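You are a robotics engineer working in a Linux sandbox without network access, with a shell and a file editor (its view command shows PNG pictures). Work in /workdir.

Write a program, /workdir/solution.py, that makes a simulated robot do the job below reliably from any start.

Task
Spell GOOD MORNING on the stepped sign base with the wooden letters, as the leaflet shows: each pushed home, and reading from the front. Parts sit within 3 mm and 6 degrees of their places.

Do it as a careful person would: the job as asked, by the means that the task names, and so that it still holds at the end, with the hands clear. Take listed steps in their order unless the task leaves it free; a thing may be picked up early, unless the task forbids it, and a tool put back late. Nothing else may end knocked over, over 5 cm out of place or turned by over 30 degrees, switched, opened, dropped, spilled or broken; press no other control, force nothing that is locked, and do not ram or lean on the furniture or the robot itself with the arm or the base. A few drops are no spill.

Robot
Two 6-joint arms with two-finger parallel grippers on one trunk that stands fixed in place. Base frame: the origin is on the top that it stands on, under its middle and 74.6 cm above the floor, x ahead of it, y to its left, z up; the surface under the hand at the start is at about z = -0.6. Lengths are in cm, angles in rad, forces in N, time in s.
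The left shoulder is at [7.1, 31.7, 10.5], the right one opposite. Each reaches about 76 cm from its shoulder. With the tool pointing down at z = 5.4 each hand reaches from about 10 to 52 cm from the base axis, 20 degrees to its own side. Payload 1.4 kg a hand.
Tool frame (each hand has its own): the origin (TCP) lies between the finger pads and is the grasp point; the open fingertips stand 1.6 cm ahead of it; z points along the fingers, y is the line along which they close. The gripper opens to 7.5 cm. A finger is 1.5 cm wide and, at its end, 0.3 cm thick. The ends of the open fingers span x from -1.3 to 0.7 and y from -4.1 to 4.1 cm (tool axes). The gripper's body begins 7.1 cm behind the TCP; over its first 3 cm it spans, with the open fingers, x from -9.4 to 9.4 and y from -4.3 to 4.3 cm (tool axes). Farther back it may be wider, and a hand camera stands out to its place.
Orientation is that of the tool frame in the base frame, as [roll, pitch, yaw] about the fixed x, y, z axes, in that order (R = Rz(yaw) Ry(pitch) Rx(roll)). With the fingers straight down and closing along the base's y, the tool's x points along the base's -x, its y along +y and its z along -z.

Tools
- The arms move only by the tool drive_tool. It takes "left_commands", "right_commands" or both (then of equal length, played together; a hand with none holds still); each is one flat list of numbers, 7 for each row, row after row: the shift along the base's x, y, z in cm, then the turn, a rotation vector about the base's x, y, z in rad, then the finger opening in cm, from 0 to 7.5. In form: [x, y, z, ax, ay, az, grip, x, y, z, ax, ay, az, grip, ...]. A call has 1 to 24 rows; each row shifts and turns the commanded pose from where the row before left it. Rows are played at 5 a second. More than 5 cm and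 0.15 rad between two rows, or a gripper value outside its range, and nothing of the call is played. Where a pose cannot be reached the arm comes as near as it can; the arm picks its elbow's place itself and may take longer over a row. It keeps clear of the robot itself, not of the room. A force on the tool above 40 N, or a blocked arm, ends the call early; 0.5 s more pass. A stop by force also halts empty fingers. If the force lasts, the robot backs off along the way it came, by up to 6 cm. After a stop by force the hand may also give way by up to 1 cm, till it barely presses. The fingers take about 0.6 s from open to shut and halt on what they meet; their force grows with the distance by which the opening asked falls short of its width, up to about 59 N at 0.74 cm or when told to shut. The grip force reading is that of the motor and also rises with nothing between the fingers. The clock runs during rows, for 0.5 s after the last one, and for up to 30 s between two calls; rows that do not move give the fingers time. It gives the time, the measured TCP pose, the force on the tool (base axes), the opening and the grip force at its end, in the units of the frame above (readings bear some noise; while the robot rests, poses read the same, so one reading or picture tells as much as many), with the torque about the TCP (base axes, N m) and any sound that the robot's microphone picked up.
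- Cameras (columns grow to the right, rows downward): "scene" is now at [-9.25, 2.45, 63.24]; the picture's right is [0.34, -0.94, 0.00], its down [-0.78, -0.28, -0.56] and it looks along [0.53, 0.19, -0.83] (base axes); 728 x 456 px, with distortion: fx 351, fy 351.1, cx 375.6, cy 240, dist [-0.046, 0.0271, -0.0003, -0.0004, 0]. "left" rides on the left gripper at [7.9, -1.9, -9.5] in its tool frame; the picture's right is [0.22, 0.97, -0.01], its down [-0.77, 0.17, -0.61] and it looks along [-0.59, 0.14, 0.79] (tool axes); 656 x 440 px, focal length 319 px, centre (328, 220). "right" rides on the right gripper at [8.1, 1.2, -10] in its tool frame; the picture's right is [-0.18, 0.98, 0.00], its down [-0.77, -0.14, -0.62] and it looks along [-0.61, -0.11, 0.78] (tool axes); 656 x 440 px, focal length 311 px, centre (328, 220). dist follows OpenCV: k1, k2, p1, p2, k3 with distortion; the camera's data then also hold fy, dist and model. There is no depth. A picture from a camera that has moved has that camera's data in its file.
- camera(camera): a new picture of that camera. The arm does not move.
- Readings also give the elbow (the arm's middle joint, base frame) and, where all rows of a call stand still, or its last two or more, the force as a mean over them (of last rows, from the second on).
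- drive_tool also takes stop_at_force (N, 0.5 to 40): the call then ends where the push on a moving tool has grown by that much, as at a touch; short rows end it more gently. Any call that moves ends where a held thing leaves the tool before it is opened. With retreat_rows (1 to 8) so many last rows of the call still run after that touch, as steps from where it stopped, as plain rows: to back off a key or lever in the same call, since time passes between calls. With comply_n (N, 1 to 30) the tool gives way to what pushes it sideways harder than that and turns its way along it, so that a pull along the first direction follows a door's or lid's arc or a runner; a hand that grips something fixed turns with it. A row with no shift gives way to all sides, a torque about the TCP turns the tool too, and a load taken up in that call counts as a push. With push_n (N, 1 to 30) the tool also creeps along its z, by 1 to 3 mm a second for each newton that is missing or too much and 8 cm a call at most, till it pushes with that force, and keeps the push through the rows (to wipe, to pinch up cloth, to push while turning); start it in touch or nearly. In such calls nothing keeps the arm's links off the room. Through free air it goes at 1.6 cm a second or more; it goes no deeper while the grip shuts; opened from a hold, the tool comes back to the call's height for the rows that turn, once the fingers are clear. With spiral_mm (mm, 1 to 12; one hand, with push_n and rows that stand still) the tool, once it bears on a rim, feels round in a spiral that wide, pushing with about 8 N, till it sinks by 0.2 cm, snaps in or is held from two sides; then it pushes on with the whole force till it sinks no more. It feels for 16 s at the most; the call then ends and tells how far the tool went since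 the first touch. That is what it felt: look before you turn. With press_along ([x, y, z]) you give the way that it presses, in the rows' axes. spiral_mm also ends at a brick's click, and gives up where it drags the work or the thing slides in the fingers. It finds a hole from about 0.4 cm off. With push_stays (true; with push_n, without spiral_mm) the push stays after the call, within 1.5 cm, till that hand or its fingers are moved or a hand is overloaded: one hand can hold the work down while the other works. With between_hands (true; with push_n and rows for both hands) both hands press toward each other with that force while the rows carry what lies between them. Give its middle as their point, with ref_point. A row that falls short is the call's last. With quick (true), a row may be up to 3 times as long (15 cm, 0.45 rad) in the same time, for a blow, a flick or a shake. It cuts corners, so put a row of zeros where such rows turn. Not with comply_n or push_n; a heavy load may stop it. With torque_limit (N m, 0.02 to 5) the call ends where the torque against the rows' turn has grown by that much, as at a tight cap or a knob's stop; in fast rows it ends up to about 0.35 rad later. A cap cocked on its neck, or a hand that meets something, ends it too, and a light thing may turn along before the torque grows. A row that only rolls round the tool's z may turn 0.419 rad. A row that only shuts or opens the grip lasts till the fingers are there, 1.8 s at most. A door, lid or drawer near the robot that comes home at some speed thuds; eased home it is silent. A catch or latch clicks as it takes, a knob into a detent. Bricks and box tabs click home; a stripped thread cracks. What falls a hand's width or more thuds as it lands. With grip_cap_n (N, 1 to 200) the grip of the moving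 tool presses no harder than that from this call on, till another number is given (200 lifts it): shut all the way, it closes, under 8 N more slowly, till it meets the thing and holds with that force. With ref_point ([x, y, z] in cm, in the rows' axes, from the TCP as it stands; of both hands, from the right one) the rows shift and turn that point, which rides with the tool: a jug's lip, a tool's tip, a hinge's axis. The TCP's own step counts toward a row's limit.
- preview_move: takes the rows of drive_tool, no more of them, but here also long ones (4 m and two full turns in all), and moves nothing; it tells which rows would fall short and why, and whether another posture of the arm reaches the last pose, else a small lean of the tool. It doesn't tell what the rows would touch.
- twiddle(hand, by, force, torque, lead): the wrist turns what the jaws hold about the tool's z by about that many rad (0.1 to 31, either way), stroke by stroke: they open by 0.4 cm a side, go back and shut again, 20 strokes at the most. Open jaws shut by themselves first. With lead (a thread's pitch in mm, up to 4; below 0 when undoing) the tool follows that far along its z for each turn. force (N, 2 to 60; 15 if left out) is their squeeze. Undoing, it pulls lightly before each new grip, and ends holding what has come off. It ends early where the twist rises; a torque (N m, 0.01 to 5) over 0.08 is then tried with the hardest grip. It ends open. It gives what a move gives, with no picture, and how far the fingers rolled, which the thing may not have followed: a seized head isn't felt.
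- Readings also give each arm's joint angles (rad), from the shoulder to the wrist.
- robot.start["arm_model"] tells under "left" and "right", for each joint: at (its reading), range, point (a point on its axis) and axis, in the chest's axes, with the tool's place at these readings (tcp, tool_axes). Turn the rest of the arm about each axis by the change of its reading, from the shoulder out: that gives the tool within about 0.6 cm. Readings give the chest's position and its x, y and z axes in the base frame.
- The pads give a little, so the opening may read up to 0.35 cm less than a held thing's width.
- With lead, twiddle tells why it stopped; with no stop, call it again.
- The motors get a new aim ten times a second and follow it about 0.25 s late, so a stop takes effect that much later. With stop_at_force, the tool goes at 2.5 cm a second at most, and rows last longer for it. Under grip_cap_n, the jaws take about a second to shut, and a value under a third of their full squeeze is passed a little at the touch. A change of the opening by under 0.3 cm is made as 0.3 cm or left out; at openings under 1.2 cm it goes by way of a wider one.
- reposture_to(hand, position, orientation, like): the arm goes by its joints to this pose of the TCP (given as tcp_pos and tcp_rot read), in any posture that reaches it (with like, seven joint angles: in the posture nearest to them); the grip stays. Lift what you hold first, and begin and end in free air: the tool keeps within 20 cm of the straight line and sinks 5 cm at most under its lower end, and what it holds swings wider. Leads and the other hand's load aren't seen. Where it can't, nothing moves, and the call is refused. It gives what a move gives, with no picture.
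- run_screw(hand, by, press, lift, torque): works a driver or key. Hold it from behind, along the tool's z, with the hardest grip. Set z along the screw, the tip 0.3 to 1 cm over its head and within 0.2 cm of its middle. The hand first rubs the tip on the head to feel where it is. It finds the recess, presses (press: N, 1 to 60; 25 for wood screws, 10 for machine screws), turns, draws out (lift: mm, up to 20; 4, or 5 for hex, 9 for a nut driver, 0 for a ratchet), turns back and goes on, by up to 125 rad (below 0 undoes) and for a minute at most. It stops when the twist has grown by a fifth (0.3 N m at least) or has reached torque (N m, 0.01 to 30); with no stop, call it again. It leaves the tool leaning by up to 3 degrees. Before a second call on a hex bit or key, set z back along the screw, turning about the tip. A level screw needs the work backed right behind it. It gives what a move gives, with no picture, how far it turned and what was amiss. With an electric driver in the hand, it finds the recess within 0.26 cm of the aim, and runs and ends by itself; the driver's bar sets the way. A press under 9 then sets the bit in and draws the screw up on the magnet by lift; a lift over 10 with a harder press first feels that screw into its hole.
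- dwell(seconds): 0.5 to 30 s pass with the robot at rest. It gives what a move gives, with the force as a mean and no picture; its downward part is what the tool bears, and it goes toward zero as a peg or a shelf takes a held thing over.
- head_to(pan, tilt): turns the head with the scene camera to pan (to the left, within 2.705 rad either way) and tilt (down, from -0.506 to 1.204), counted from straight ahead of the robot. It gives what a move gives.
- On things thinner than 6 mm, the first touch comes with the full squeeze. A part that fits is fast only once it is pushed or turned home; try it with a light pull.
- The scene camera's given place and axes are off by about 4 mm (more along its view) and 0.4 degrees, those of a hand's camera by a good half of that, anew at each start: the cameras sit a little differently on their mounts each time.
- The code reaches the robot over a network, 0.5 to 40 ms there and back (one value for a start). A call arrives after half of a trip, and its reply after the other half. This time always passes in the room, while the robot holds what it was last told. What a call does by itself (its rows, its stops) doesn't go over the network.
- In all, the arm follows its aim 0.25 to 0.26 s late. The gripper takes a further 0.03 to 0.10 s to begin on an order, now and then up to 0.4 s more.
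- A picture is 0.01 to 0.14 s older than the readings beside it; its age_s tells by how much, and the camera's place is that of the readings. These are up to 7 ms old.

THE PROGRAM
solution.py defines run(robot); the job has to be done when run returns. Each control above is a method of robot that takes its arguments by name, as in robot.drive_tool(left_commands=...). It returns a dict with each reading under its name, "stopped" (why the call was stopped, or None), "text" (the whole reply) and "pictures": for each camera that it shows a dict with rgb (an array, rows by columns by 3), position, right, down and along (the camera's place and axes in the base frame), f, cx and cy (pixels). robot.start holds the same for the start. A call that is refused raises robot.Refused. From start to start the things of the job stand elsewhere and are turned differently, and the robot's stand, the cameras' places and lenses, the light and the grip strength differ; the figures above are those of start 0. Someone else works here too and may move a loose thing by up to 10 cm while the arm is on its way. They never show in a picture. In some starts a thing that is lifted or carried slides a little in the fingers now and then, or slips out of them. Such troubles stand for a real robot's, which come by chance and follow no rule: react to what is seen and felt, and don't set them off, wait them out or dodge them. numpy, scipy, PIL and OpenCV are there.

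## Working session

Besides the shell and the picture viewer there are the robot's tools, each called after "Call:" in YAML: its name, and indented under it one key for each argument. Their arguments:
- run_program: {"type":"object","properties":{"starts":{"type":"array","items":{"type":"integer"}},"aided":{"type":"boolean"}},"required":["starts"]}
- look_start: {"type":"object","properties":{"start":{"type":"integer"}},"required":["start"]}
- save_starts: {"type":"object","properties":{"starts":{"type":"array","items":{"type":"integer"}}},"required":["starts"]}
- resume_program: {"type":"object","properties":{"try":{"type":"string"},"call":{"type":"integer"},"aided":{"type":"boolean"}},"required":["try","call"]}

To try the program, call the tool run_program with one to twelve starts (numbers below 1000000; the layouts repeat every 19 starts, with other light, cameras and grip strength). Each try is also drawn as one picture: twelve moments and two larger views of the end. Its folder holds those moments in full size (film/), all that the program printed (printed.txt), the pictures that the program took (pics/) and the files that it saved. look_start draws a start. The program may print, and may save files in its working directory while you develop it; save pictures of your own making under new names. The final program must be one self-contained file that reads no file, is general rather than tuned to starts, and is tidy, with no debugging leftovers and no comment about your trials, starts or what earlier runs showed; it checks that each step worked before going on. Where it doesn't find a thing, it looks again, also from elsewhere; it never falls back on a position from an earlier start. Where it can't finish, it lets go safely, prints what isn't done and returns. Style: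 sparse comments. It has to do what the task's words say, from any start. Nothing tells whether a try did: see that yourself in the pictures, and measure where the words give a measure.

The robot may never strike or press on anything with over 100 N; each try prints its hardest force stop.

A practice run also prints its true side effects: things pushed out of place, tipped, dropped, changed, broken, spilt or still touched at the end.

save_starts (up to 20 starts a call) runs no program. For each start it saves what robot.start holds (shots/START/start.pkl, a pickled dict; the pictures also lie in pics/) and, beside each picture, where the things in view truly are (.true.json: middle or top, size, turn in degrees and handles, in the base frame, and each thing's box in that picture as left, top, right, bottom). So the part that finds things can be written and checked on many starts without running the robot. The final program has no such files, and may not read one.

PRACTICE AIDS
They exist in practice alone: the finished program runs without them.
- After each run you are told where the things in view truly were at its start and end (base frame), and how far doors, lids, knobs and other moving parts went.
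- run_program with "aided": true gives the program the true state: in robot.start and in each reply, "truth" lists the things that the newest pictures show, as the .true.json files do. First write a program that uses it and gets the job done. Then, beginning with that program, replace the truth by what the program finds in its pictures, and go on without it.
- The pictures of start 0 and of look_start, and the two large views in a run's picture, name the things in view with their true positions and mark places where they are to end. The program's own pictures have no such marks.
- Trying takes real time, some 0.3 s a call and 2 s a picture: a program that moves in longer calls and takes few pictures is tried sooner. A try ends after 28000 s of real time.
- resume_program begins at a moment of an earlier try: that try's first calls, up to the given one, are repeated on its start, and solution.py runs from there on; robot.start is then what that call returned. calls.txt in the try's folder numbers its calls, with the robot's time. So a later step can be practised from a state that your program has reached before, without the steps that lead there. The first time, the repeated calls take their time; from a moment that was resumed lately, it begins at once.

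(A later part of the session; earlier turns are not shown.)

```bash
cd /workdir/dev && cat p6_plan.py p7_job.py hooks.py
```

```text
# ---------------------------------------------------------------- the table and the ways across it

TEXT = 'GOOD' + 'MORNING'
ABOVE = 8.0  # a letter lifted this far clears its neighbours
WAISTS = {'D': (2.9, 3.57), 'G': (2.9, 3.95), 'I': (4.9, 1.98), 'M': (3.5, 4.33), 'N': (3.5, 3.66), 'O': (2.9, 3.9),
          'R': (3.9, 3.4)}  # height and width of the place where a letter can be taken by its sides

Grip = namedtuple('Grip', 'tool width opening cost')  # tool: its pose in the letter's frame
Carry = namedtuple('Carry', 'letter arm grip place')


class Stand:
    """The sign base or a letter block. `play` is the angle by which a letter can lean in its slots."""

    def __init__(self, solid, T, slots, boxes, play):
        self.solid, self.T, self.play = solid, T, play
        self.slots = [shift(*np.multiply(slot, solid.scale)) for slot in slots]
        self.boxes = np.multiply(boxes, solid.scale)

    def place(self, number, flipped=0):
        return Place(turn(z=np.pi * flipped), self, number)


class Place:
    """Where a letter rests: `seat` is its pose in a stand's slot or, with no stand, in the base frame."""

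    def __init__(self, seat, stand=None, number=None):
        self.seat, self.stand, self.number = seat, stand, number
        self.flipped = int(seat[0, 0] < 0)

    @property
    def frame(self):
        return self.stand.T @ self.stand.slots[self.number] if self.stand else np.eye(4)

    @property
    def T(self):
        return self.frame @ self.seat

    @property
    def square(self):
        return self.frame @ turn(z=np.pi * self.flipped) if self.stand else self.seat


class Letter:
    def __init__(self, name, solid, place):
        self.name, self.solid, self.place = name, solid, place

    def grips(self):
        """By the faces, over the tenon; or, less firmly, by the sides."""
        scale, found = self.solid.scale, []
        waist, width = np.multiply(WAISTS.get(self.name, (0.2, WIDTH)), scale)
        for side, tilt in itertools.product((0, np.pi), np.arange(-1.8, 1.81, 0.15)):
            hand = turn(z=side) @ turn(y=np.pi + tilt)
            found.append(Grip(shift(z=(3.7 if self.name in 'MN' else 4.3) * scale) @ hand,
                              THICK * scale, THICK + 2, 1.5 * tilt ** 2))
            found.append(Grip(shift(z=waist) @ turn(z=np.pi / 2) @ hand @ shift(0.1, 0, -1.35), width, width + 1.0, 4))
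        return found


def box_planes(T, lo, hi):
    normals = np.vstack([T[:3, :3].T, -T[:3, :3].T])
    return np.c_[normals, -normals @ T[:3, 3] - np.r_[hi, np.negative(lo)]]


def hand_balls(mount):
    """Balls that fill the shut hand: place in the tool frame, radius, and the share of the opening that they move."""
    balls = []
    for z, x0, x1, thick in ((1.45, -0.55, 0.3, 0.3), (0.2, -1.6, 0.3, 0.45), (-0.6, -2.1, 0.4, 0.5),
                             (-1.4, -2.6, 0.5, 0.6), (-2.2, -3.0, 0.4, 0.9), (-3.1, -3.4, 0.4, 1.2),
                             (-4.8, -5.0, 0.3, 1.8), (-7.2, -8.3, 0.2, 2.4)):
        balls += [(x, side * thick, z, thick / 2, side) for x in np.linspace(x0, x1, 4) for side in (0.5, -0.5)]
    balls += [(x, y, -8.6, 2.2, 0) for x in (-8, -5.4, -2.8, -0.2) for y in (-2.9, 0, 2.9)]
    balls += [(-4.4, 0, z, 3.9, 0) for z in (-12, -15, -18, -21)]
    eye = apply(mount, (0, 0, -1))
    return np.array(balls + [(*eye, 2.9, 0), (*(eye + (0, 0, -14)) / 2, 2.5, 0)])


class Table:
    """What stands on the table, as last seen."""

    def __init__(self, scale, height, sign, blocks, leaflet):
        self.scale, self.height, self.leaflet = scale, height, leaflet
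        self.solids = {name: letter_solid(name, scale) for name in GLYPHS}
        self.sign = Stand(sign_solid(scale), sign, SIGN_SLOTS,
                          [((-19.5, -4.7, 0), (19.5, 5, 2.6)), ((-11.5, 1.4, 0), (11.5, 5, 7))], 0.025)
        self.blocks = [Stand(block_solid(scale), T, BLOCK_SLOTS, [((-8.8, -11, 0), (8.8, 11, 2))], 0.14) for T in blocks]
        self.stands, self.letters = [self.sign] + self.blocks, []

    def letters_in(self, stand):
        return {letter.place.number: letter for letter in self.letters if letter.place and letter.place.stand is stand}

    def free_places(self, name):
        """Slots in which a letter can be set down for a while. In the sign these are slots of other letters."""
        return [stand.place(number, flipped) for stand in self.stands for number in range(len(stand.slots))
                if number not in self.letters_in(stand) and not (stand is self.sign and TEXT[number] == name)
                for flipped in (0, 1)]

    def obstacles(self, arm, without=None, filled=0):
        """Six planes for each thing that the arm has to keep clear of, with the sign's first slots taken as filled."""
        found = [box_planes(stand.T, lo, hi) for stand in self.stands for lo, hi in stand.boxes]
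        lo, hi = np.array([(-WIDTH / 2, -THICK / 2, -TENON), (WIDTH / 2, THICK / 2, HEIGHT)]) * self.scale
        places = [letter.place for letter in self.letters if letter.place and letter is not without]
        places += [self.sign.place(number) for number in range(filled) if number not in self.letters_in(self.sign)]
        found += [box_planes(place.T, lo, hi) for place in places]
        found.append(box_planes(np.eye(4), (-200, -200, -50), (200, 200, self.height - 0.4)))
        found.append(box_planes(np.eye(4), (-4, -3.5, 0), (5, 3.5, 70)))
        found.append(box_planes(shift(*arm.chain.points[0] * (1, -1, 0)), (-9, -8, 0), (8, 8, 22)))
        if self.leaflet is not None:
            planes = box_planes(self.leaflet, (-21.5, -10, 0), (21.5, 10, 27))
            normal = self.leaflet[:3, :3] @ unit(np.array([0, -26.5, 9.6 + LEAFLET_RIDGE]))
            planes[4] = np.r_[normal, -normal @ apply(self.leaflet, (0, -10.6, 0))]
            found.append(planes)
        return np.array(found, np.float32).transpose(1, 0, 2)

    def clearance(self, arm, postures, opening, planes, hold=None):
        """For each posture, how near the arm (and a letter held at `hold`) comes to anything."""
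        tools, joints, _ = arm.chain.links(postures)
        balls = hand_balls(arm.mount)
        if hold is not None:
            points = [*itertools.product((-1.7, 0, 1.7), [0], (0.4, 2, 3.5, 5)), (-0.6, 0, -0.9), (0.6, 0, -0.9)]
            balls = np.vstack([balls, [(*point, 0.7, 0) for point in apply(hold, np.multiply(points, self.scale))]])
        points = balls[:, :3] + np.reshape(opening, (-1, 1, 1)) * balls[:, 4:] * (0, 1, 0)
        points = points @ tools[:, :3, :3].transpose(0, 2, 1) + tools[:, None, :3, 3]
        points = np.concatenate([points, np.linspace(joints[:, 2], joints[:, 3], 6, axis=1), joints[:, 4:5]], 1)
        outside = (planes[..., :3] @ points.reshape(-1, 3).T.astype(np.float32) + planes[..., 3:]).max(0).min(0)
        return (outside.reshape(len(tools), -1) - np.r_[balls[:, 3], np.full(7, 4.5)]).min(1)

    def grip_costs(self, arm, letter, place, grips, filled=0):
        """How awkward it is to take or leave the letter at a place with each grip; inf where it can't be done."""
        tools, width, opening, cost = (np.array(part) for part in zip(*grips))
        tools, costs = place.square @ tools, np.full(len(grips), np.inf)
        near = (tools[:, 2, 2] < -0.3) & (arm.chain.inverse(tools)[1] > -0.35)
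        if near.any():
            q, spare, lean = arm.postures([shift(z=z) @ tools[near] for z in (0, TENON + 0.4, 4.5, ABOVE)])
            planes = self.obstacles(arm, letter, filled)
            clear = self.clearance(arm, q, np.tile(opening[near], 4), planes).reshape(4, -1).min(0)
            clear = np.minimum(clear, self.clearance(arm, q[:near.sum()], width[near], planes))
            spare, lean = spare.reshape(4, -1), lean.reshape(4, -1)[1] / (place.stand.play if place.stand else 0.1)
            awkward = 2 * np.exp(-np.maximum(spare[:2].min(0), 0) / 0.06) + 3 * np.exp(-np.abs(clear) / 0.4) + 2 * lean
            costs[near] = np.where((spare.min(0) > 0.015) & (clear > 0.2) & (lean < 1), awkward, np.inf)
        return costs + cost

    def route(self, arms, letter, goal, now):
        """The cheapest carries that bring a letter into slot `goal` of the sign, while slot `now` is the next to fill.

        Free slots serve to turn the letter round or to pass it to the other hand. It waits for its turn in a block.
        """
        goals = [self.sign.place(goal, flipped) for flipped in range(1 + (letter.name in SYMMETRIC))]
        grips = letter.grips()
        for stops in ([], self.free_places(letter.name)):
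            places = [letter.place, *stops, *goals]
            early = np.array([place.stand is self.sign and place.number < goal and goal > now for place in places])
            costs = np.array([np.concatenate([self.grip_costs(arm, letter, place, grips, 0 if soon else goal)
                                              for arm in arms]) for place, soon in zip(places, early)])
            both = costs[:, None] + costs
            steps = both.min(2) + 3 + 2 * early + [place.stand is self.sign for place in places]
            steps[early, -len(goals):] = np.inf
            total, before = dijkstra(steps, indices=0, return_predecessors=True)
            end = len(places) - len(goals) + total[-len(goals):].argmin()
            if total[end] < 8:
                break
        way, at = [], end
        while before[at] >= 0:
            arm, grip = divmod(both[before[at], at].argmin(), len(grips))
            way.insert(0, Carry(letter, arms[arm], grips[grip], places[at]))
            at = before[at]
        return total[end], way

    def path(self, arm, goal):
        """Postures that lead the arm, with what it holds, clear of everything to the posture `goal`."""
        begin, planes = arm.chain.inverse(arm.command)[0][0], self.obstacles(arm)

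        def lifted(q):
            return [q + part * (np.r_[q[0], FOLDED[1:5], q[5]] - q) + raised * np.array([0, -1, 0.2, 0, 0, 0])
                    for part, raised in ((0, 0), (0.15, 0.06), (0.3, 0.15), (0.6, 0.15), (1, 0), (1, 0.2))]

        ways = [np.array([begin, a, b, goal]) for a, b in itertools.product(lifted(begin), lifted(goal))]
        best = -np.inf, None
        for way in sorted(ways, key=lambda way: np.abs(np.diff(way, axis=0)).max(1).sum()):
            fine = np.vstack([np.linspace(a, b, int(np.abs(b - a).max() / 0.04) + 2) for a, b in zip(way, way[1:])])
            clear = self.clearance(arm, fine, max(arm.grip, arm.opening), planes, arm.hold)
            wanted = np.minimum(clear[0] - 0.2 + 5 * np.abs(fine - begin)[:, :3].max(1),
                                clear[-1] - 0.2 + 5 * np.abs(fine - goal)[:, :3].max(1))
            margin = (clear - np.minimum(wanted, 2.5)).min()
            if margin > best[0]:
                best = margin, way[1:]
            if margin > 0:
                break
        note('path margin', best[0])
        if best[0] < -1.2:
            raise Trouble(f'the {arm.side} arm has no clear way')
        return best[1]

    def viewpoint(self, arms, targets, used):
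        """The arm and posture from which a hand's camera best sees the faces of letters at the poses `targets`."""
        corners = np.array([apply(T, list(itertools.product((-2.6, 2.6), (-0.9, 0.9), (0, HEIGHT)))) for T in targets])
        middle, normals, found = corners.mean((0, 1)), np.array(targets)[:, :3, 1], []
        aims = np.array([shift(*middle) @ turn(z=yaw) @ turn(y=np.pi - slant) @ shift(z=-distance) @ turn(y=aside)
                         for yaw, slant, distance, aside in itertools.product(
                             np.arange(0, 6.2, np.pi / 12), (0.55, 0.7, 0.85), (22, 26, 30, 34), (0.35, 0.5, 0.6))])
        for arm in arms:
            tools = aims @ shift(*-arm.mount[:3, 3])
            q, spare, lean = arm.postures(tools)
            usable = (spare > 0.015) & (lean < 0.02) & (self.clearance(arm, q, 7.5, self.obstacles(arm)) > 3.5)
            for posture, tool in zip(q[usable], tools[usable]):
                eye, rays = arm.mount[:3, 3], apply(inv(tool), corners) - arm.mount[:3, 3]
                at_fingers = eye + rays * eye[0] / np.maximum(-rays[..., :1], 1e-3)
                shown = (at_fingers[..., 2] > 2) | (np.abs(at_fingers[..., 1]) < 3)
                shown &= arm.lens.inside(arm.lens.project(rays @ arm.mount[:3, :3]), 20)
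                sight = rays.mean(1) @ tool[:3, :3].T
                size = np.minimum(np.abs((unit(sight) * normals).sum(1)), 0.7) / np.linalg.norm(sight, axis=1)
                if all(np.abs(posture - other).max() > 0.3 for other in used):
                    found.append((np.sqrt(size) @ shown.all(1), arm, posture))
        if not found:
            raise Trouble('no hand can get a view of the letters')
        return max(found, key=lambda f: f[0])[1:]


# ---------------------------------------------------------------- the job

def clamped(hold, grip):
    """A letter's pose in the tool frame, once the fingers have squared and centred it."""
    axis, middle = hold[:3, :3] @ grip.tool[:3, 1], grip.tool[:3, 3]
    hold = nudged(hold, np.r_[0, 0, 0, np.cross(axis, (0, 1, 0))][None])[0]
    return shift(y=-apply(hold, middle)[1]) @ hold


class Job:
    def __init__(self, robot):
        self.robot, self.table = robot, None
        self.arms = [Arm(robot, side) for side in ('left', 'right')]
        self.chosen, self.in_reach = {}, set()

    # ------------------------------------------------------------ looking

    def scene(self):
        return View(self.robot.camera(camera='scene')['pictures']['scene'])

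    def find_things(self):
        view, guess, height = self.scene(), 0.96, -0.6
        sign = find_sign(view, guess, height)[0]
        blocks = find_blocks(view, guess, height, sign.T)
        leaflet = find_leaflet(view, height)[0]
        eye = view.camera[:3, 3]
        height += 0.6 * np.clip(leaflet.T[2, 3] - 0.5 - height, -0.8, 0.8)

        def grounded(item):
            ray = item.T[:3, 3] - eye
            return pose(rot((0, 0, yaw_of(item.T))), eye + ray * (height - eye[2]) / ray[2])

        scale = guess * (eye[2] - height) / (eye[2] - np.mean([item.T[2, 3] for item in [sign, sign, *blocks]]))
        self.table = Table(scale, height, grounded(sign), [grounded(block) for block in blocks], leaflet.T)
        note('scale', scale, 'height', height, [unstep(s.T)[[0, 1, 5]] for s in self.table.stands])
        return view

    def read_letters(self, view):
        """Reads the blocks, first roughly from the head's picture, then from close by till every letter is clear."""
        table, costs, used, seen = self.table, {}, [], set()

        def read(view, camera, block, weight, covers=()):
            slots = [block.T @ slot for slot in block.slots]
            found = read_slots(view, camera, Item(block.solid, block.T), slots, table.solids, covers)
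            for number, cost in found.items():
                costs[block, number] = costs.get((block, number), 0) + weight * cost
                name, flipped = SHAPES[costs[block, number].argmin()]
                table.letters = [letter for letter in table.letters if letter is not table.letters_in(block).get(number)]
                if name:
                    table.letters.append(Letter(name, table.solids[name], block.place(number, flipped)))
            return {(block, number) for number in found}

        def unclear(slot):
            return slot not in costs or np.diff(np.sort(costs[slot]))[0] < (0.06 if slot in seen else 0.15)

        for block in table.blocks:
            read(view, view.camera, block, 0.3)
        for block in table.blocks:
            for _ in range(4):
                targets = [block.T @ slot for number, slot in enumerate(block.slots) if unclear((block, number))]
                if not targets:
                    break
                arm, posture = table.viewpoint(self.arms, targets, used)
                used.append(posture)
                self.travel(arm, posture)
                seen |= read(*self.look(arm, block), block, 1.0, [arm.cover()])
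                note_read(block, costs)

    def look(self, arm, stand, fresh=None):
        """Finds from the hand's camera where the hand is against a stand. `fresh` is a letter just taken or left."""
        view, letters = arm.view(), list(self.table.letters_in(stand).values())
        play = np.array([0.6, 0.6, 0, 0.03, 0.03, 0.4]) * stand.play + (0.02, 0.02, 0.02, 0.003, 0.003, 0.01)
        items = [Item(letter.solid, letter.place.T, play * (1, 1, 10 if letter is fresh else 1, 1, 1, 1))
                 for letter in letters]
        items += [Item(stand.solid, stand.T), arm.cover()]
        if arm.letter:
            give = np.array([0.06, 0.08, 0.03, 0.008, 0.008, 0.008]) * (arm.letter is fresh)
            items.append(Item(arm.letter.solid, inv(arm.mount) @ arm.hold, give, inv(arm.hold), rides=True))
        camera, match = view.locate(items, arm.tool @ arm.mount, arm.doubt())
        note_look(arm, view, items, camera, match)
        if match < 0.5:
            raise Trouble('a stand is not where it was')
        arm.learn(camera @ inv(arm.mount))
        for letter, item in zip(letters, items):
            if item.match > 0.55 and item.seen > 40:
                letter.place.seat = step(unstep(inv(letter.place.frame) @ item.T))
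            elif letter is fresh:
                raise Trouble(f'the {letter.name} does not sit in its slot')
            if letter is fresh: note('fresh', item.match, item.seen)
        if arm.letter:
            arm.hold = step(unstep(arm.mount @ items[-1].T))
        return view, camera

    # ------------------------------------------------------------ moving letters

    def travel(self, arm, posture):
        for other in self.arms:
            if other is not arm:
                self.park(other)
        arm.follow(self.table.path(arm, posture))

    def park(self, arm):
        if np.abs(arm.q - PARKED).max() > 0.2:
            arm.follow(self.table.path(arm, PARKED))

    def pick(self, arm, letter, grip):
        stand, tool = letter.place.stand, letter.place.square @ grip.tool
        arm.grip = grip.opening
        self.travel(arm, arm.over(tool, [6])[0])
        self.look(arm, stand)
        arm.follow(arm.over(tool, [5.5, 4, 2, 0]))
        self.look(arm, stand)
        for _ in range(5):
            off = unstep(inv(arm.chain.forward(arm.over(tool, [0]))) @ arm.read)
            note('pick off', off)
            if (np.abs(off) < (0.3, 0.13, 0.4, 0.025, 0.05, 0.04)).all():
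                break
            arm.steer(tool, 0.8)
        arm.set_grip(0)
        note('closed', arm.opening)
        if abs(arm.opening - grip.width + 0.1) > 0.4:
            raise Trouble(f'the fingers did not get hold of the {letter.name}')
        arm.letter, arm.hold = letter, clamped(inv(arm.tool) @ letter.place.T, grip)
        letter.place = None
        self.look(arm, stand, letter)
        note('hold', unstep(grip.tool @ arm.hold))
        arm.follow(arm.over(tool, [0.5, 1, 2, 4, 6, ABOVE]))

    def offset(self, arm, place):
        """Where the end of the held letter's tenon is against its seat in a place."""
        return unstep(inv(place.T @ shift(z=-TENON)) @ arm.tool @ arm.hold @ shift(z=-TENON))

    def put(self, arm, place):
        self.travel(arm, arm.over(place.T @ inv(arm.hold), [ABOVE])[0])
        self.look(arm, place.stand)
        arm.follow(arm.over(place.T @ inv(arm.hold), [ABOVE - 0.5, 6, 4, TENON + 0.8]))
        for pushes in ((1.5,), (1.5, 3.0), (1.5, 3.0, 4.5)):
            if self.enter(arm, place) and self.push_home(arm, place, pushes):
                break
            arm.follow(arm.over(place.T @ inv(arm.hold), [1, 2, 3.5, TENON + 0.8]))
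        else:
            raise Trouble(f'the {arm.letter.name} does not go into the slot')
        tool, letter = place.T @ inv(arm.hold), arm.letter
        arm.set_grip(arm.opening + (2 if arm.opening < 1.6 else 1))
        letter.place, arm.letter, arm.hold = place, None, None
        arm.follow(arm.over(tool, [1, 3, 6]))
        self.look(arm, place.stand, letter)
        note('seat', unstep(inv(place.square) @ place.T))

    def enter(self, arm, place):
        """Lowers the tenon step by step, steering it over the slot. On the rim it feels about under a light load."""
        tenon, on_rim = TENON * self.table.scale, 0
        for count in range(30):
            if count % 6 == 0:
                self.look(arm, place.stand)
            off = self.offset(arm, place)
            note('enter', off, 'lag', arm.lag, arm.force)
            if off[2] < tenon - 0.55:
                return True
            on_rim += arm.lag > 0.7
            aside = max(on_rim - 2, 0) * np.array([0.035 * np.cos(on_rim), 0.025 * np.sin(on_rim)])
            astray = np.abs(off[:2]).max() > 0.13 and off[2] < tenon + 0.5 and count < 5
            sink = 0.05 if astray else np.clip(1 - arm.lag, 0, 0.45)
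            arm.steer(place.T @ shift(*aside, off[2] - sink) @ inv(arm.hold), 0.8)
        return False

    def push_home(self, arm, place, pushes):
        """Pushes down, harder while the foot is not down, and takes the load off again."""
        for lag in pushes:
            arm.press(lag + np.clip(self.offset(arm, place)[2], 0, 1))
            off = self.offset(arm, place)
            note('pushed', off, arm.force)
            if off[2] < 0.2:
                break
        arm.press(0.2)
        if off[2] > 0.1:
            self.look(arm, place.stand)
        note('unloaded', self.offset(arm, place))
        return self.offset(arm, place)[2] < 0.45

    # ------------------------------------------------------------ the order of work

    def choose(self, now):
        """Gives each slot that is still to fill the letter that is easiest to bring there."""
        table, self.in_reach = self.table, set()
        done = [table.letters_in(table.sign)[number] for number in range(now)]
        for name in set(TEXT[now:]):
            goals = [goal for goal in range(now, len(TEXT)) if TEXT[goal] == name]
            letters = [letter for letter in table.letters if letter.name == name and letter not in done]
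            costs = [[min(table.route(self.arms, letter, goal, now)[0], 1000) for letter in letters] for goal in goals]
            note('choose', name, np.array(costs).ravel())
            for row, column in zip(*linear_sum_assignment(costs)):
                self.chosen[goals[row]] = letters[column]

    def next_carry(self, now):
        """Later letters that have to change hands do so first, while the sign has free slots for it."""
        table = self.table
        for goal in sorted(set(range(now + 1, len(TEXT))) - self.in_reach, reverse=True):
            letter = self.chosen[goal]
            way = table.route(self.arms, letter, goal, now)[1]
            places = [letter.place] + [carry.place for carry in way]
            if way and any(place.stand is table.sign and place.number < goal for place in places):
                return way[0]
            if way:
                self.in_reach.add(goal)
        way = table.route(self.arms, self.chosen[now], now, now)[1]
        if not way:
            raise Trouble(f'no hand can bring the {TEXT[now]} to its slot')
        return way[0]

    def missing(self):
        letters = self.table.letters_in(self.table.sign)
        return [number for number, name in enumerate(TEXT) if number not in letters or letters[number].name != name
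                or (letters[number].place.flipped and name not in SYMMETRIC)]

    def spell(self):
        for arm in self.arms:
            arm.follow([np.r_[arm.q[0], FOLDED[1:]], np.r_[-1.5, FOLDED[1:]], PARKED])
            arm.calibrate()
        self.read_letters(self.find_things())
        self.choose(0)
        while self.missing():
            letter, arm, grip, place = self.next_carry(self.missing()[0])
            note('CARRY', letter.name, arm.side, 'w %.1f' % grip.width, 'axis', grip.tool[:3, 2], 'from', self.table.stands.index(letter.place.stand), letter.place.number, 'to', self.table.stands.index(place.stand), place.number, place.flipped)
            self.pick(arm, letter, grip)
            self.put(arm, place)
        for arm in self.arms:
            self.park(arm)


def run(robot):
    job = Job(robot)
    try:
        job.spell()
    except Trouble as trouble:
        print(trouble)
        job.scene()
        for arm in job.arms:
            if np.abs(arm.q - PARKED).max() > 0.2:
                arm.view()
                try:
                    arm.follow(arm.over(arm.tool, [1, 3, 6])); arm.view()
                    job.park(arm)
                except Trouble as t: print(t)
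        job.scene()

# ---- dev hooks
import pickle as _pk, time as _tm
class _Rec:
    def __init__(s,r):
        s._r=r;s.start=r.start;s.Refused=r.Refused;s.LOG=[dict(kind='start',o=r.start)];s.n=0
    def __getattr__(s,name):
        f=getattr(s._r,name)
        def g(**kw):
            o=f(**kw);s.n+=1
            if name=='camera':
                o2=dict(o);o2['pictures']={c:{k:v for k,v in p.items() if k!='rgb'} for c,p in o['pictures'].items()}
                s.LOG.append(dict(kind='pic',cam=kw['camera'],tag=s.n,o=o2))
            else: s.LOG.append(dict(kind='move',name=name,kw=kw,n=s.n,o={k:v for k,v in o.items() if k!='pictures'}))
            return o
        return g
np.set_printoptions(precision=3,suppress=True,linewidth=220)
_NOTES=[];_LOOKS=[];_FITS=[]
def _named(f,name):
    def g(*a):
        s=f(*a);s.name=name or a[0];return s
    return g
sign_solid=_named(sign_solid,'sign');block_solid=_named(block_solid,'block');letter_solid=_named(letter_solid,None)
def _name(s): return getattr(s,'name','cover')
def note(*a):
    _NOTES.append(f'[{REC.n}] '+' '.join('%.3f'%x if isinstance(x,(float,np.floating)) else str(x) for x in a))
def note_look(arm,view,items,camera,match):
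    note('  look %s m %.2f n %d'%(arm.side[0],match,sum(i.seen for i in items if not i.rides)),'surprise',unstep(inv(arm.tool)@camera@inv(arm.mount)),*(['held %.2f %d'%(items[-1].match,items[-1].seen),unstep(inv(arm.hold)@arm.mount@items[-1].T)] if arm.letter else []))
    _FITS.append(dict(n=REC.n,side=arm.side,expected=arm.tool@arm.mount,camera=camera,mount=arm.mount,read=arm.read,q=arm.q,opening=arm.opening,match=match,items=[(_name(i.solid),i.solid.scale,i.T,i.give,i.rides) for i in items]))
    for it,e in zip(items,view.visible_edges(items,camera)):
        if not len(e): continue
        _,uv,n=view.edge_pixels(it.in_camera(camera),e);er,cl=view.nearest_edges(uv,n,2)
        _LOOKS.append((REC.n,uv.astype(np.float32),(cl>0)&(np.abs(er)<.8)))
def note_read(block,costs):
    f=lambda n,fl:'.' if not n else n.lower() if fl else n
    note('read',''.join(f(*SHAPES[costs[block,n].argmin()]) if (block,n) in costs else '?' for n in range(len(block.slots))),np.round([np.diff(np.sort(costs[block,n]))[0] for n in range(len(block.slots)) if (block,n) in costs],2))
_run=run
def run(robot):
    global REC
    REC=_Rec(robot)
    try: _run(REC)
    finally:
        _pk.dump(REC.LOG,open('log.pkl','wb'));_pk.dump(_LOOKS,open('looks.pkl','wb'));_pk.dump(_FITS,open('fits.pkl','wb'));open('notes.txt','w').write('\n'.join(_NOTES)+'\n')
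```

```bash
cd /workdir/dev && cat judge.py show.py sol.py ld.py replay.py build.sh; tail -75 ../runs/010_start39/notes.txt | cut -c1-200
```

```text
# summarises runs from their notes
import sys,glob,re
for a in sys.argv[1:]:
  for d in sorted(glob.glob(f'/workdir/runs/{a}*')):
    t=open(d+'/notes.txt').read(); out=[]
    for c in t.split(' CARRY ')[1:]:
        held=[float(x) for x in re.findall(r'held ([\d.]+)',c)]; m=[float(x) for x in re.findall(r' m ([\d.]+)',c)]; fr=re.findall(r'fresh ([\d.]+)',c)
        out.append('%s%s e%d m%02d h%02d/%02d f%s'%(c[0],c[2],c.count('] enter'),100*min(m+[.99]),100*(held+[0])[0],100*min(held+[.99]),(fr+['    '])[0][2:4]))
    print(d.split('/')[-1],re.findall(r'scale (\S+)',t),re.findall(r'read (\S+)',t),' | '.join(out))
import sys,glob,pickle,cv2,numpy as np
from ld import sheet,load
d=glob.glob(f'/workdir/runs/{sys.argv[1]}*')[0]; L=pickle.load(open(d+'/looks.pkl','rb')); I=[]
args=[a for a in sys.argv[2:] if '=' not in a]; opt=dict(a.split('=') for a in sys.argv[2:] if '=' in a)
k=float(opt.get('k',1)); import os; F=dict(zip([l['tag'] for l in pickle.load(open(d+'/log.pkl','rb')) if l['kind']=='pic'],[f for f in sorted(glob.glob(d+'/pics/*.png'),key=lambda f:int(os.path.basename(f).split('_')[0])) if not os.path.basename(f).startswith('000')]))
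for n in map(int,args):
    im=cv2.imread(F[n]); im=cv2.resize((255*(im/255.)**.8).astype(np.uint8),None,fx=k,fy=k,interpolation=cv2.INTER_CUBIC)
    for m,uv,ok in L:
        if m==n and 'raw' not in opt:
            for u,o in zip(uv,ok): cv2.circle(im,tuple(np.rint(((u+.5)*k-.5)*16).astype(int).tolist()),12,(0,255,0) if o else (255,0,255),-1,cv2.LINE_AA,4)
    x,y,w,h=[int(int(a)*k) for a in opt.get('crop','0,0,656,440').split(',')]
    im=np.ascontiguousarray(im[y:y+h,x:x+w]); cv2.putText(im,str(n),(4,16),0,.55,(0,255,255),2); I.append(im)
sheet(I,min(len(I),int(opt.get('n',2))))
import glob,os
os.environ.setdefault('OPENBLAS_NUM_THREADS','1')
for _f in sorted(glob.glob('/workdir/dev/p[0-9]_*.py')): exec(compile(open(_f).read(),_f,'exec'))
from ld import *
import time
def overlay(v,items,cam,k=1,crop=None):
    im=cv2.resize((255*(v.rgb[:,:,::-1]/255.)**.8).astype(np.uint8),None,fx=k,fy=k,interpolation=cv2.INTER_CUBIC)
    for it,e in zip(items,v.visible_edges(items,cam)):
        if not len(e): continue
        _,uv,n=v.edge_pixels(it.in_camera(cam),e);er,cl=v.nearest_edges(uv,n,2)
        for u,a,c in zip(uv,er,cl): cv2.circle(im,tuple(np.rint(((u+.5)*k-.5)*16).astype(int).tolist()),14,(0,255,0) if c>0 and abs(a)<.8 else (255,0,255),-1,cv2.LINE_AA,4)
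    if crop: x,y,w,h=[int(a*k) for a in crop]; im=im[y:y+h,x:x+w]
    return im

def note(*a): pass
def note_look(*a): pass
import functools
@functools.lru_cache(None)
def solid_of(name,scale,opening=0):
    return sign_solid(scale) if name=='sign' else block_solid(scale) if name=='block' else finger_cover(opening) if name=='cover' else letter_solid(name,scale)
def fits(run,kind=None):
    d=glob.glob(f'/workdir/runs/{run}*')[0]; P={p['tag']:p for p in load(d+'/log.pkl')}
    for f in pickle.load(open(d+'/fits.pkl','rb')):
        if kind and not any(i[0]==kind for i in f['items']): continue
        its=[]
        for n,s,T,g,r in f['items']:
            its.append(Item(solid_of(n,s,f['opening'] if n=='cover' else 0),T,g,rides=r)); its[-1].name=n
        yield f,View(P[f['n']]),its
import pickle
def load(path):
    L=pickle.load(open(path,'rb'));P=[];last=None
    for l in L:
        if l['kind'] in('move','start'): last=l['o']
        if l['kind']=='pic':
            p=dict(l['o']['pictures'][l['cam']]);p['cam']=l['cam'];p['tag']=l['tag'];p['read']=last;p['truth']=l['o'].get('truth');P.append(p)
            if 'rgb' not in p:
                import os,glob
                if len(P)==1: F=[f for f in sorted(glob.glob(os.path.dirname(path)+'/pics/*.png'),key=lambda f:int(os.path.basename(f).split('_')[0])) if not os.path.basename(f).startswith('000')]
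                if len(P)>len(F): P.pop();continue
                p['file']=F[len(P)-1];p['rgb']=cv2.imread(p['file'])[:,:,::-1]
    return P
import json
def shot(s): return pickle.load(open(f'/workdir/shots/{s}/start.pkl','rb'))
def truth(s):
    T={}
    for c in ['scene','left','right']:
        for t in json.load(open(f'/workdir/shots/{s}/pics/000_{c}.true.json'))['things']:
            T[(t['name'],tuple(t.get('centre',t.get('top'))))]=t
    return list(T.values())
import numpy as np, cv2
def sheet(I,n,path='/workdir/tmp/a.png'):
    I=list(I)
    while len(I)%n: I.append(I[0]*0)
    cv2.imwrite(path,np.vstack([np.hstack(I[i:i+n]) for i in range(0,len(I),n)]))
def zoom(rgb,x0,y0,w,h,k,g=.7): return cv2.resize((255*(rgb[y0:y0+h,x0:x0+w,::-1]/255.)**g).astype(np.uint8),None,fx=k,fy=k,interpolation=cv2.INTER_CUBIC)
# replays a logged run with the solution.py saved in it (or the current one: second argument), with the current hooks
import sys,glob,os,pickle
os.environ['OPENBLAS_NUM_THREADS']='1'
from ld import *
d=glob.glob(f'/workdir/runs/{sys.argv[1]}*')[0]
src=open(sys.argv[2] if len(sys.argv)>2 else d+'/solution.py').read().split('# ---- dev hooks')[0]+open('/workdir/dev/hooks.py').read()
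L=pickle.load(open(d+'/log.pkl','rb')); P={p['tag']:p for p in load(d+'/log.pkl')}
class Fake:
    class Refused(Exception): pass
    start=L[0]['o']; n=0
    def __getattr__(s,name):
        def f(**kw):
            s.n+=1
            if s.n>=len(L): raise SystemExit('end of log')
            l=L[s.n]
            if (name=='camera')!=(l['kind']=='pic'): raise SystemExit(f'diverged at {s.n}')
            return dict(pictures={l['cam']:P[l['tag']]}) if name=='camera' else l['o']
        return f
os.makedirs('/workdir/tmp/replay',exist_ok=True);os.chdir('/workdir/tmp/replay')
G={};exec(compile(src,'solution','exec'),G)
try: G['run'](Fake())
finally:
    if not os.path.exists(d+'/fits.pkl'): os.system(f'cp fits.pkl {d}/')
cd /workdir/dev; cat p[0-9]_*.py $1 hooks.py > ../solution.py; python -m py_compile ../solution.py
[320] enter [-0.049  0.053  1.373 -0.008 -0.003 -0.001] lag 0.999 [-2.7 -2.9  1.6]
[321] enter [-0.188 -0.082  1.367 -0.014 -0.008  0.   ] lag 0.996 [-4.7 -5.9 -0.3]
[322] enter [-0.228 -0.124  1.421 -0.001 -0.006 -0.003] lag 1.054 [3.9 2.3 6.8]
[323] enter [-0.167 -0.067  1.437  0.015  0.008 -0.003] lag 1.064 [4.1 4.8 5.4]
[326]   look r m 0.70 n 107 surprise [ 0.109 -0.052  0.016 -0.     0.003  0.002] held 0.46 96 [ 0. -0.  0. -0. -0. -0.]
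[326] enter [ 0.065 -0.018  1.918 -0.005 -0.007  0.003] lag -0.231 [2.1 1.1 1. ]
[327] enter [ 0.028  0.08   1.588 -0.004 -0.006  0.002] lag -0.197 [ 0.5 -0.3  0.6]
[328] enter [-0.053  0.109  1.428  0.001  0.005 -0.001] lag -0.003 [4.8 5.5 3.7]
[329] enter [-0.119  0.035  1.445  0.012  0.01   0.001] lag 0.363 [6.5 7.  3.4]
[330] enter [-0.02   0.111  1.355  0.008  0.01  -0.003] lag 0.624 [-0.9 -1.4  2.3]
[331] enter [-0.042  0.062  1.329  0.003  0.005 -0.002] lag 0.895 [-3.2 -2.5  1.3]
[333]   look r m 0.70 n 112 surprise [-0.032 -0.031 -0.026 -0.002 -0.001 -0.001] held 0.44 96 [-0.  0.  0. -0.  0. -0.]
[333] enter [-0.088  0.089  1.405  0.003  0.007 -0.   ] lag 1.014 [0.7 1.3 2.4]
[334] enter [-0.072  0.079  1.384  0.001  0.006  0.   ] lag 0.989 [-1.2 -2.1  1.8]
[335] enter [-0.119  0.045  1.38   0.001  0.002  0.001] lag 0.993 [-0.2 -0.9  2. ]
[336] enter [-0.11   0.055  1.4    0.001  0.002  0.001] lag 1.017 [1.7 2.7 3.5]
[337] enter [-0.099  0.045  1.4    0.001  0.002  0.001] lag 1.017 [3.  2.9 4. ]
[338] enter [-0.1    0.036  1.411  0.001  0.004  0.   ] lag 1.026 [4.1 2.8 4.3]
[340]   look r m 0.71 n 108 surprise [-0.082  0.024  0.064 -0.004 -0.002 -0.002] held 0.42 96 [ 0. -0.  0. -0.  0. -0.]
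[340] enter [-0.101  0.101  1.375 -0.002  0.004 -0.001] lag 1.026 [1.9 1.9 4.1]
[341] enter [-0.173 -0.034  1.322 -0.002  0.003  0.003] lag 0.973 [-5.1 -4.3  0.3]
[342] enter [-0.08   0.133  1.333 -0.002  0.002 -0.001] lag 1.002 [-2.1 -0.9  2.3]
[343] enter [-0.213 -0.016  1.343 -0.002  0.003  0.003] lag 1.008 [ 0.  -1.5  1.9]
[344] enter [-0.2   -0.022  1.361  0.014 -0.003 -0.002] lag 1.028 [2.7 2.1 3.6]
[345] enter [-0.05   0.093  1.368  0.013  0.002  0.   ] lag 1.033 [1.2 3.8 4.5]
[347]   look r m 0.69 n 105 surprise [-0.088 -0.009 -0.053  0.002 -0.004 -0.002] held 0.43 96 [ 0.  0.  0.  0.  0. -0.]
[347] enter [-0.066  0.065  1.401  0.003  0.013  0.003] lag 0.982 [-4.3 -3.5  1.6]
[348] enter [-0.056  0.116  1.423 -0.001  0.007  0.005] lag 1.016 [-2.1 -1.5  1.5]
[349] enter [-0.072  0.117  1.418 -0.005  0.001  0.004] lag 1.008 [-1.7 -1.4  1.9]
[350] enter [-0.157  0.003  1.415 -0.005 -0.001 -0.006] lag 1.002 [-1.3 -2.4  1.7]
[351] enter [-0.231 -0.057  1.435 -0.002 -0.002 -0.004] lag 1.024 [2.6 2.9 5.2]
[352] enter [-0.161 -0.039  1.423  0.01   0.005 -0.003] lag 1.011 [3.6 3.4 5.2]
[354]   look r m 0.76 n 94 surprise [0.003 0.013 0.032 0.001 0.001 0.005] held 0.46 96 [ 0.  0.  0. -0.  0.  0.]
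[354] enter [ 0.021  0.019  1.432  0.006  0.002 -0.009] lag 1.054 [0.7 0.4 2.8]
[355] enter [ 0.177 -0.047  1.373 -0.    -0.01   0.003] lag 1.002 [-1.4 -0.8  2. ]
[356] enter [ 0.112 -0.025  1.361 -0.018 -0.007  0.001] lag 0.991 [-0.7  0.4  5.1]
[357] enter [-0.031 -0.163  1.351 -0.016 -0.017 -0.001] lag 0.996 [-5.3 -6.8 -0.9]
[358] enter [-0.067 -0.192  1.406 -0.001 -0.014 -0.002] lag 1.059 [2.5 1.7 5.6]
[359] enter [-0.046 -0.17   1.425  0.013  0.004 -0.003] lag 1.073 [1.9 3.2 5.8]
[362]   look r m 0.72 n 133 surprise [ 0.116  0.053  0.012  0.002  0.005 -0.001] held 0.44 96 [ 0.  0.  0. -0.  0.  0.]
[362] enter [ 0.125  0.04   2.296  0.002 -0.003  0.004] lag 0.139 [1.4 1.3 2.5]
[363] enter [ 0.103  0.075  1.886  0.002 -0.001  0.001] lag 0.088 [5.4 5.4 2.6]
[364] enter [-0.005 -0.017  1.574  0.002 -0.001  0.001] lag 0.136 [0.9 1.  0.1]
[365] enter [-0.046  0.044  1.394  0.002 -0.001  0.001] lag 0.317 [0.3 1.2 2.4]
[366] enter [-0.103 -0.06   1.323 -0.    -0.001  0.001] lag 0.607 [1.7 2.2 6.3]
[367] enter [ 0.009  0.057  1.355  0.002 -0.    -0.001] lag 0.952 [2.7 2.6 6.7]
[369]   look r m 0.74 n 106 surprise [-0.009 -0.062 -0.04  -0.003 -0.    -0.   ] held 0.43 96 [ 0.  0.  0.  0.  0. -0.]
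[369] enter [ 0.011  0.105  1.396 -0.001 -0.    -0.   ] lag 0.990 [2.3 3.3 6.8]
[370] enter [-0.045  0.071  1.405  0.006  0.007  0.   ] lag 0.998 [1.1 1.4 3.3]
[371] enter [-0.066  0.04   1.406  0.006  0.009  0.   ] lag 0.992 [1.5 0.6 4.8]
[372] enter [ 0.019  0.155  1.373  0.004  0.006 -0.001] lag 0.960 [-2.1 -1.8  4.4]
[373] enter [-0.079 -0.012  1.381  0.004  0.006  0.003] lag 0.997 [-3.2 -4.7  0.2]
[374] enter [-0.008  0.104  1.415 -0.001 -0.002 -0.   ] lag 1.037 [-0.7 -1.2  1.5]
[376]   look r m 0.74 n 106 surprise [ 0.046 -0.024 -0.008 -0.001  0.     0.002] held 0.44 96 [ 0. -0.  0.  0. -0. -0.]
[376] enter [ 0.018  0.099  1.422 -0.002 -0.    -0.002] lag 1.049 [2.1 2.  4.5]
[377] enter [ 0.028  0.12   1.402 -0.002 -0.    -0.002] lag 1.028 [0.7 0.  4.5]
[378] enter [-0.055 -0.005  1.4   -0.002  0.001 -0.   ] lag 1.025 [-2.3 -2.2  1.7]
[379] enter [-0.063 -0.005  1.389 -0.002 -0.001 -0.002] lag 1.013 [-1.5 -2.4  1.7]
[380] enter [-0.07  -0.018  1.416  0.009  0.004 -0.003] lag 1.034 [1.6 2.1 4.9]
[381] enter [-0.041  0.004  1.426  0.009  0.004 -0.001] lag 1.044 [2.6 3.9 4.9]
[383]   look r m 0.74 n 105 surprise [-0.102  0.047 -0.021 -0.    -0.001 -0.001] held 0.42 96 [ 0. -0.  0.  0.  0.  0.]
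[383] enter [ 0.013  0.103  1.424  0.005  0.002 -0.003] lag 0.994 [-3.5 -2.6  3. ]
[384] enter [0.003 0.111 1.421 0.003 0.    0.002] lag 0.996 [-2.1 -2.   3.6]
[385] enter [ 0.005  0.078  1.407 -0.011 -0.002 -0.001] lag 0.984 [-5.3 -4.   1.7]
[386] enter [-0.19  -0.073  1.443 -0.011 -0.004  0.002] lag 1.034 [ 0.5 -0.3  2.6]
[387] enter [-0.202 -0.088  1.45   0.001  0.002  0.   ] lag 1.038 [3.6 3.  5.3]
[388] enter [-0.177 -0.087  1.483  0.01   0.012  0.001] lag 1.064 [3.4 2.8 5.8]
[390]   look r m 0.72 n 111 surprise [ 0.029 -0.02  -0.01   0.002 -0.    -0.   ] held 0.43 96 [ 0. -0.  0. -0.  0.  0.]
[390] enter [0.018 0.09  1.445 0.011 0.012 0.006] lag 1.020 [-1.   0.3  3.1]
[391] enter [0.076 0.125 1.42  0.003 0.007 0.001] lag 0.990 [-1.8 -1.1  1.8]
[392] enter [-0.014  0.04   1.37  -0.009 -0.011  0.005] lag 0.956 [-7.1 -6.3  0.6]
[393] enter [-0.075  0.044  1.421 -0.01  -0.009 -0.002] lag 1.042 [2.1 1.6 5.7]
[394] enter [-0.144 -0.035  1.462  0.002 -0.009 -0.002] lag 1.086 [2.7 3.  5.3]
[395] enter [-0.119 -0.075  1.459  0.016  0.005 -0.003] lag 1.077 [2.2 2.9 5.1]
[401] path margin 0.200
```

```bash
cd /workdir/dev && for r in 39 42; do echo == $r; tac ../runs/010_start$r/notes.txt | sed '/CARRY/q' | tac | grep -v '] enter' | head -14 | cut -c1-200; done; python judge.py 010
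```

```text
== 39
[275] CARRY R right w 1.3 axis [-0.296  0.    -0.955] from 2 1 to 0 10 0
[275] path margin 0.200
[277] path margin 0.757
[280]   look r m 0.76 n 725 surprise [ 0.459  0.268 -0.126  0.01   0.001 -0.001]
[282]   look r m 0.75 n 717 surprise [ 0.127 -0.115 -0.092 -0.005  0.003 -0.006]
[282] pick off [ 0.198 -0.027 -0.383 -0.004  0.007 -0.003]
[283] closed 1.300
[284]   look r m 0.78 n 527 surprise [ 0.029  0.02  -0.031 -0.002  0.001 -0.001] held 0.70 96 [-0.003  0.023  0.01  -0.003  0.001  0.006]
[284] hold [-0.284  0.023 -0.235 -0.003  0.008  0.006]
[285] path margin 0.200
[288]   look r m 0.70 n 366 surprise [ 0.084 -0.12   0.078  0.002 -0.001 -0.   ] held 0.64 98 [0. 0. 0. 0. 0. 0.]
[290]   look r m 0.68 n 104 surprise [-0.038  0.076  0.053 -0.008  0.003  0.   ] held 0.47 96 [ 0. -0.  0. -0.  0. -0.]
[297]   look r m 0.70 n 94 surprise [ 0.07  -0.091 -0.059  0.003 -0.002  0.001] held 0.48 96 [-0.  0.  0. -0.  0.  0.]
[304]   look r m 0.70 n 95 surprise [-0.025  0.023  0.041  0.     0.001  0.001] held 0.46 96 [ 0. -0.  0.  0.  0. -0.]
== 42
[111] CARRY M left w 1.3 axis [ 0.435  0.    -0.9  ] from 2 0 to 0 4 0
[111] path margin 1.285
[113] path margin 0.841
[116]   look l m 0.87 n 825 surprise [-0.113  0.093 -0.106 -0.002 -0.007 -0.006]
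[118]   look l m 0.84 n 719 surprise [-0.078 -0.017 -0.041  0.003  0.002  0.003]
[118] pick off [-0.152  0.061 -0.203  0.     0.     0.001]
[119] closed 1.300
[120]   look l m 0.86 n 478 surprise [ 0.027  0.006 -0.005 -0.002 -0.001 -0.   ] held 0.83 108 [ 0.012 -0.025  0.019 -0.008 -0.    -0.001]
[120] hold [-0.121 -0.025 -0.104 -0.008  0.004 -0.001]
[121] path margin 0.200
[123]   look l m 0.75 n 342 surprise [ 0.207  0.046  0.005 -0.004  0.007 -0.   ] held 0.47 110 [ 0.  0.  0.  0. -0. -0.]
[125]   look l m 0.70 n 156 surprise [ 0.046  0.031  0.003  0.004 -0.001  0.001] held 0.43 110 [ 0.  0.  0.  0. -0.  0.]
[132]   look l m 0.67 n 146 surprise [-0.028  0.028 -0.002 -0.001 -0.001  0.002] held 0.41 110 [-0.  0.  0.  0. -0. -0.]
[139]   look l m 0.69 n 147 surprise [ 0.04   0.041 -0.056 -0.    -0.001 -0.001] held 0.43 110 [-0.  0.  0. -0.  0. -0.]
010_start39 ['0.951'] ['OAdnE.O.e', 'OAdnE.O.N', 'grIVg.OM.'] Gr e10 m70 h67/59 f80 | Gl e5 m79 h75/72 f78 | Ol e7 m82 h81/72 f70 | Ol e20 m80 h80/64 f71 | Dl e5 m80 h79/66 f69 | Mr e6 m65 h77/73 f73 | Ml e40 m70 h64/46 f78 | Ol e6 m72 h74/67 f79 | Rr e90 m67 h70/42 f  
010_start40 ['0.940'] ['GNOVI.dR.', 'GNOVI.dR.', 'gAOME.O.N', 'gAOME.O.N'] Gl e6 m76 h78/75 f78 | Ol e6 m81 h74/68 f74 | Or e4 m79 h56/53 f82 | Dr e6 m82 h81/68 f79 | Ml e6 m80 h76/76 f79 | Ol e5 m69 h83/76 f79 | Rl e6 m71 h70/56 f81 | Nr e6 m84 h82/81 f87 | Nl e5 m73 h83/71 f71 | Ir e6 m75 h80/67 f91 | Nl e5 m71 h80/74 f77 | Gl e6 m78 h79/71 f77
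010_start41 ['0.954'] ['OArOE.I.O', 'nMnVd.GG.', 'nMnVd.GG.'] Gr e7 m82 h82/75 f73 | Ol e8 m82 h76/71 f86 | Or e5 m81 h73/73 f80 | Dr e5 m82 h71/64 f82 | Mr e7 m73 h75/63 f72 | Ol e7 m73 h74/67 f86 | Rl e6 m76 h75/67 f73 | Rl e14 m75 h79/60 f83 | Nr e6 m75 h87/66 f80 | Nr e6 m75 h87/84 f80 | Il e5 m88 h81/75 f87 | Ir e6 m79 h82/80 f84 | Nr e6 m73 h74/73 f83 | Gr e6 m79 h83/80 f81
010_start42 ['0.960'] ['NRnVG.Od.', 'NRnVG.Od.', 'MAOGE.O.I'] Gl e8 m82 h68/40 f86 | Or e5 m82 h83/72 f79 | Or e5 m78 h75/72 f79 | Dr e6 m78 h77/68 f74 | Ml e90 m66 h83/40 f  
```

```bash
cd /workdir/dev && python show.py 010_start39 284 288 290 crop=230,120,200,220 k=2.5 n=3 && cp ../tmp/a.png ../tmp/b.png && python show.py 010_start42 120 123 125 crop=230,120,200,220 k=2.5 n=3 && python -c "
import cv2,numpy as np
cv2.imwrite('/workdir/tmp/a.png',np.vstack([cv2.imread('/workdir/tmp/b.png'),cv2.imread('/workdir/tmp/a.png')]))"
```

```text
(no output)
```

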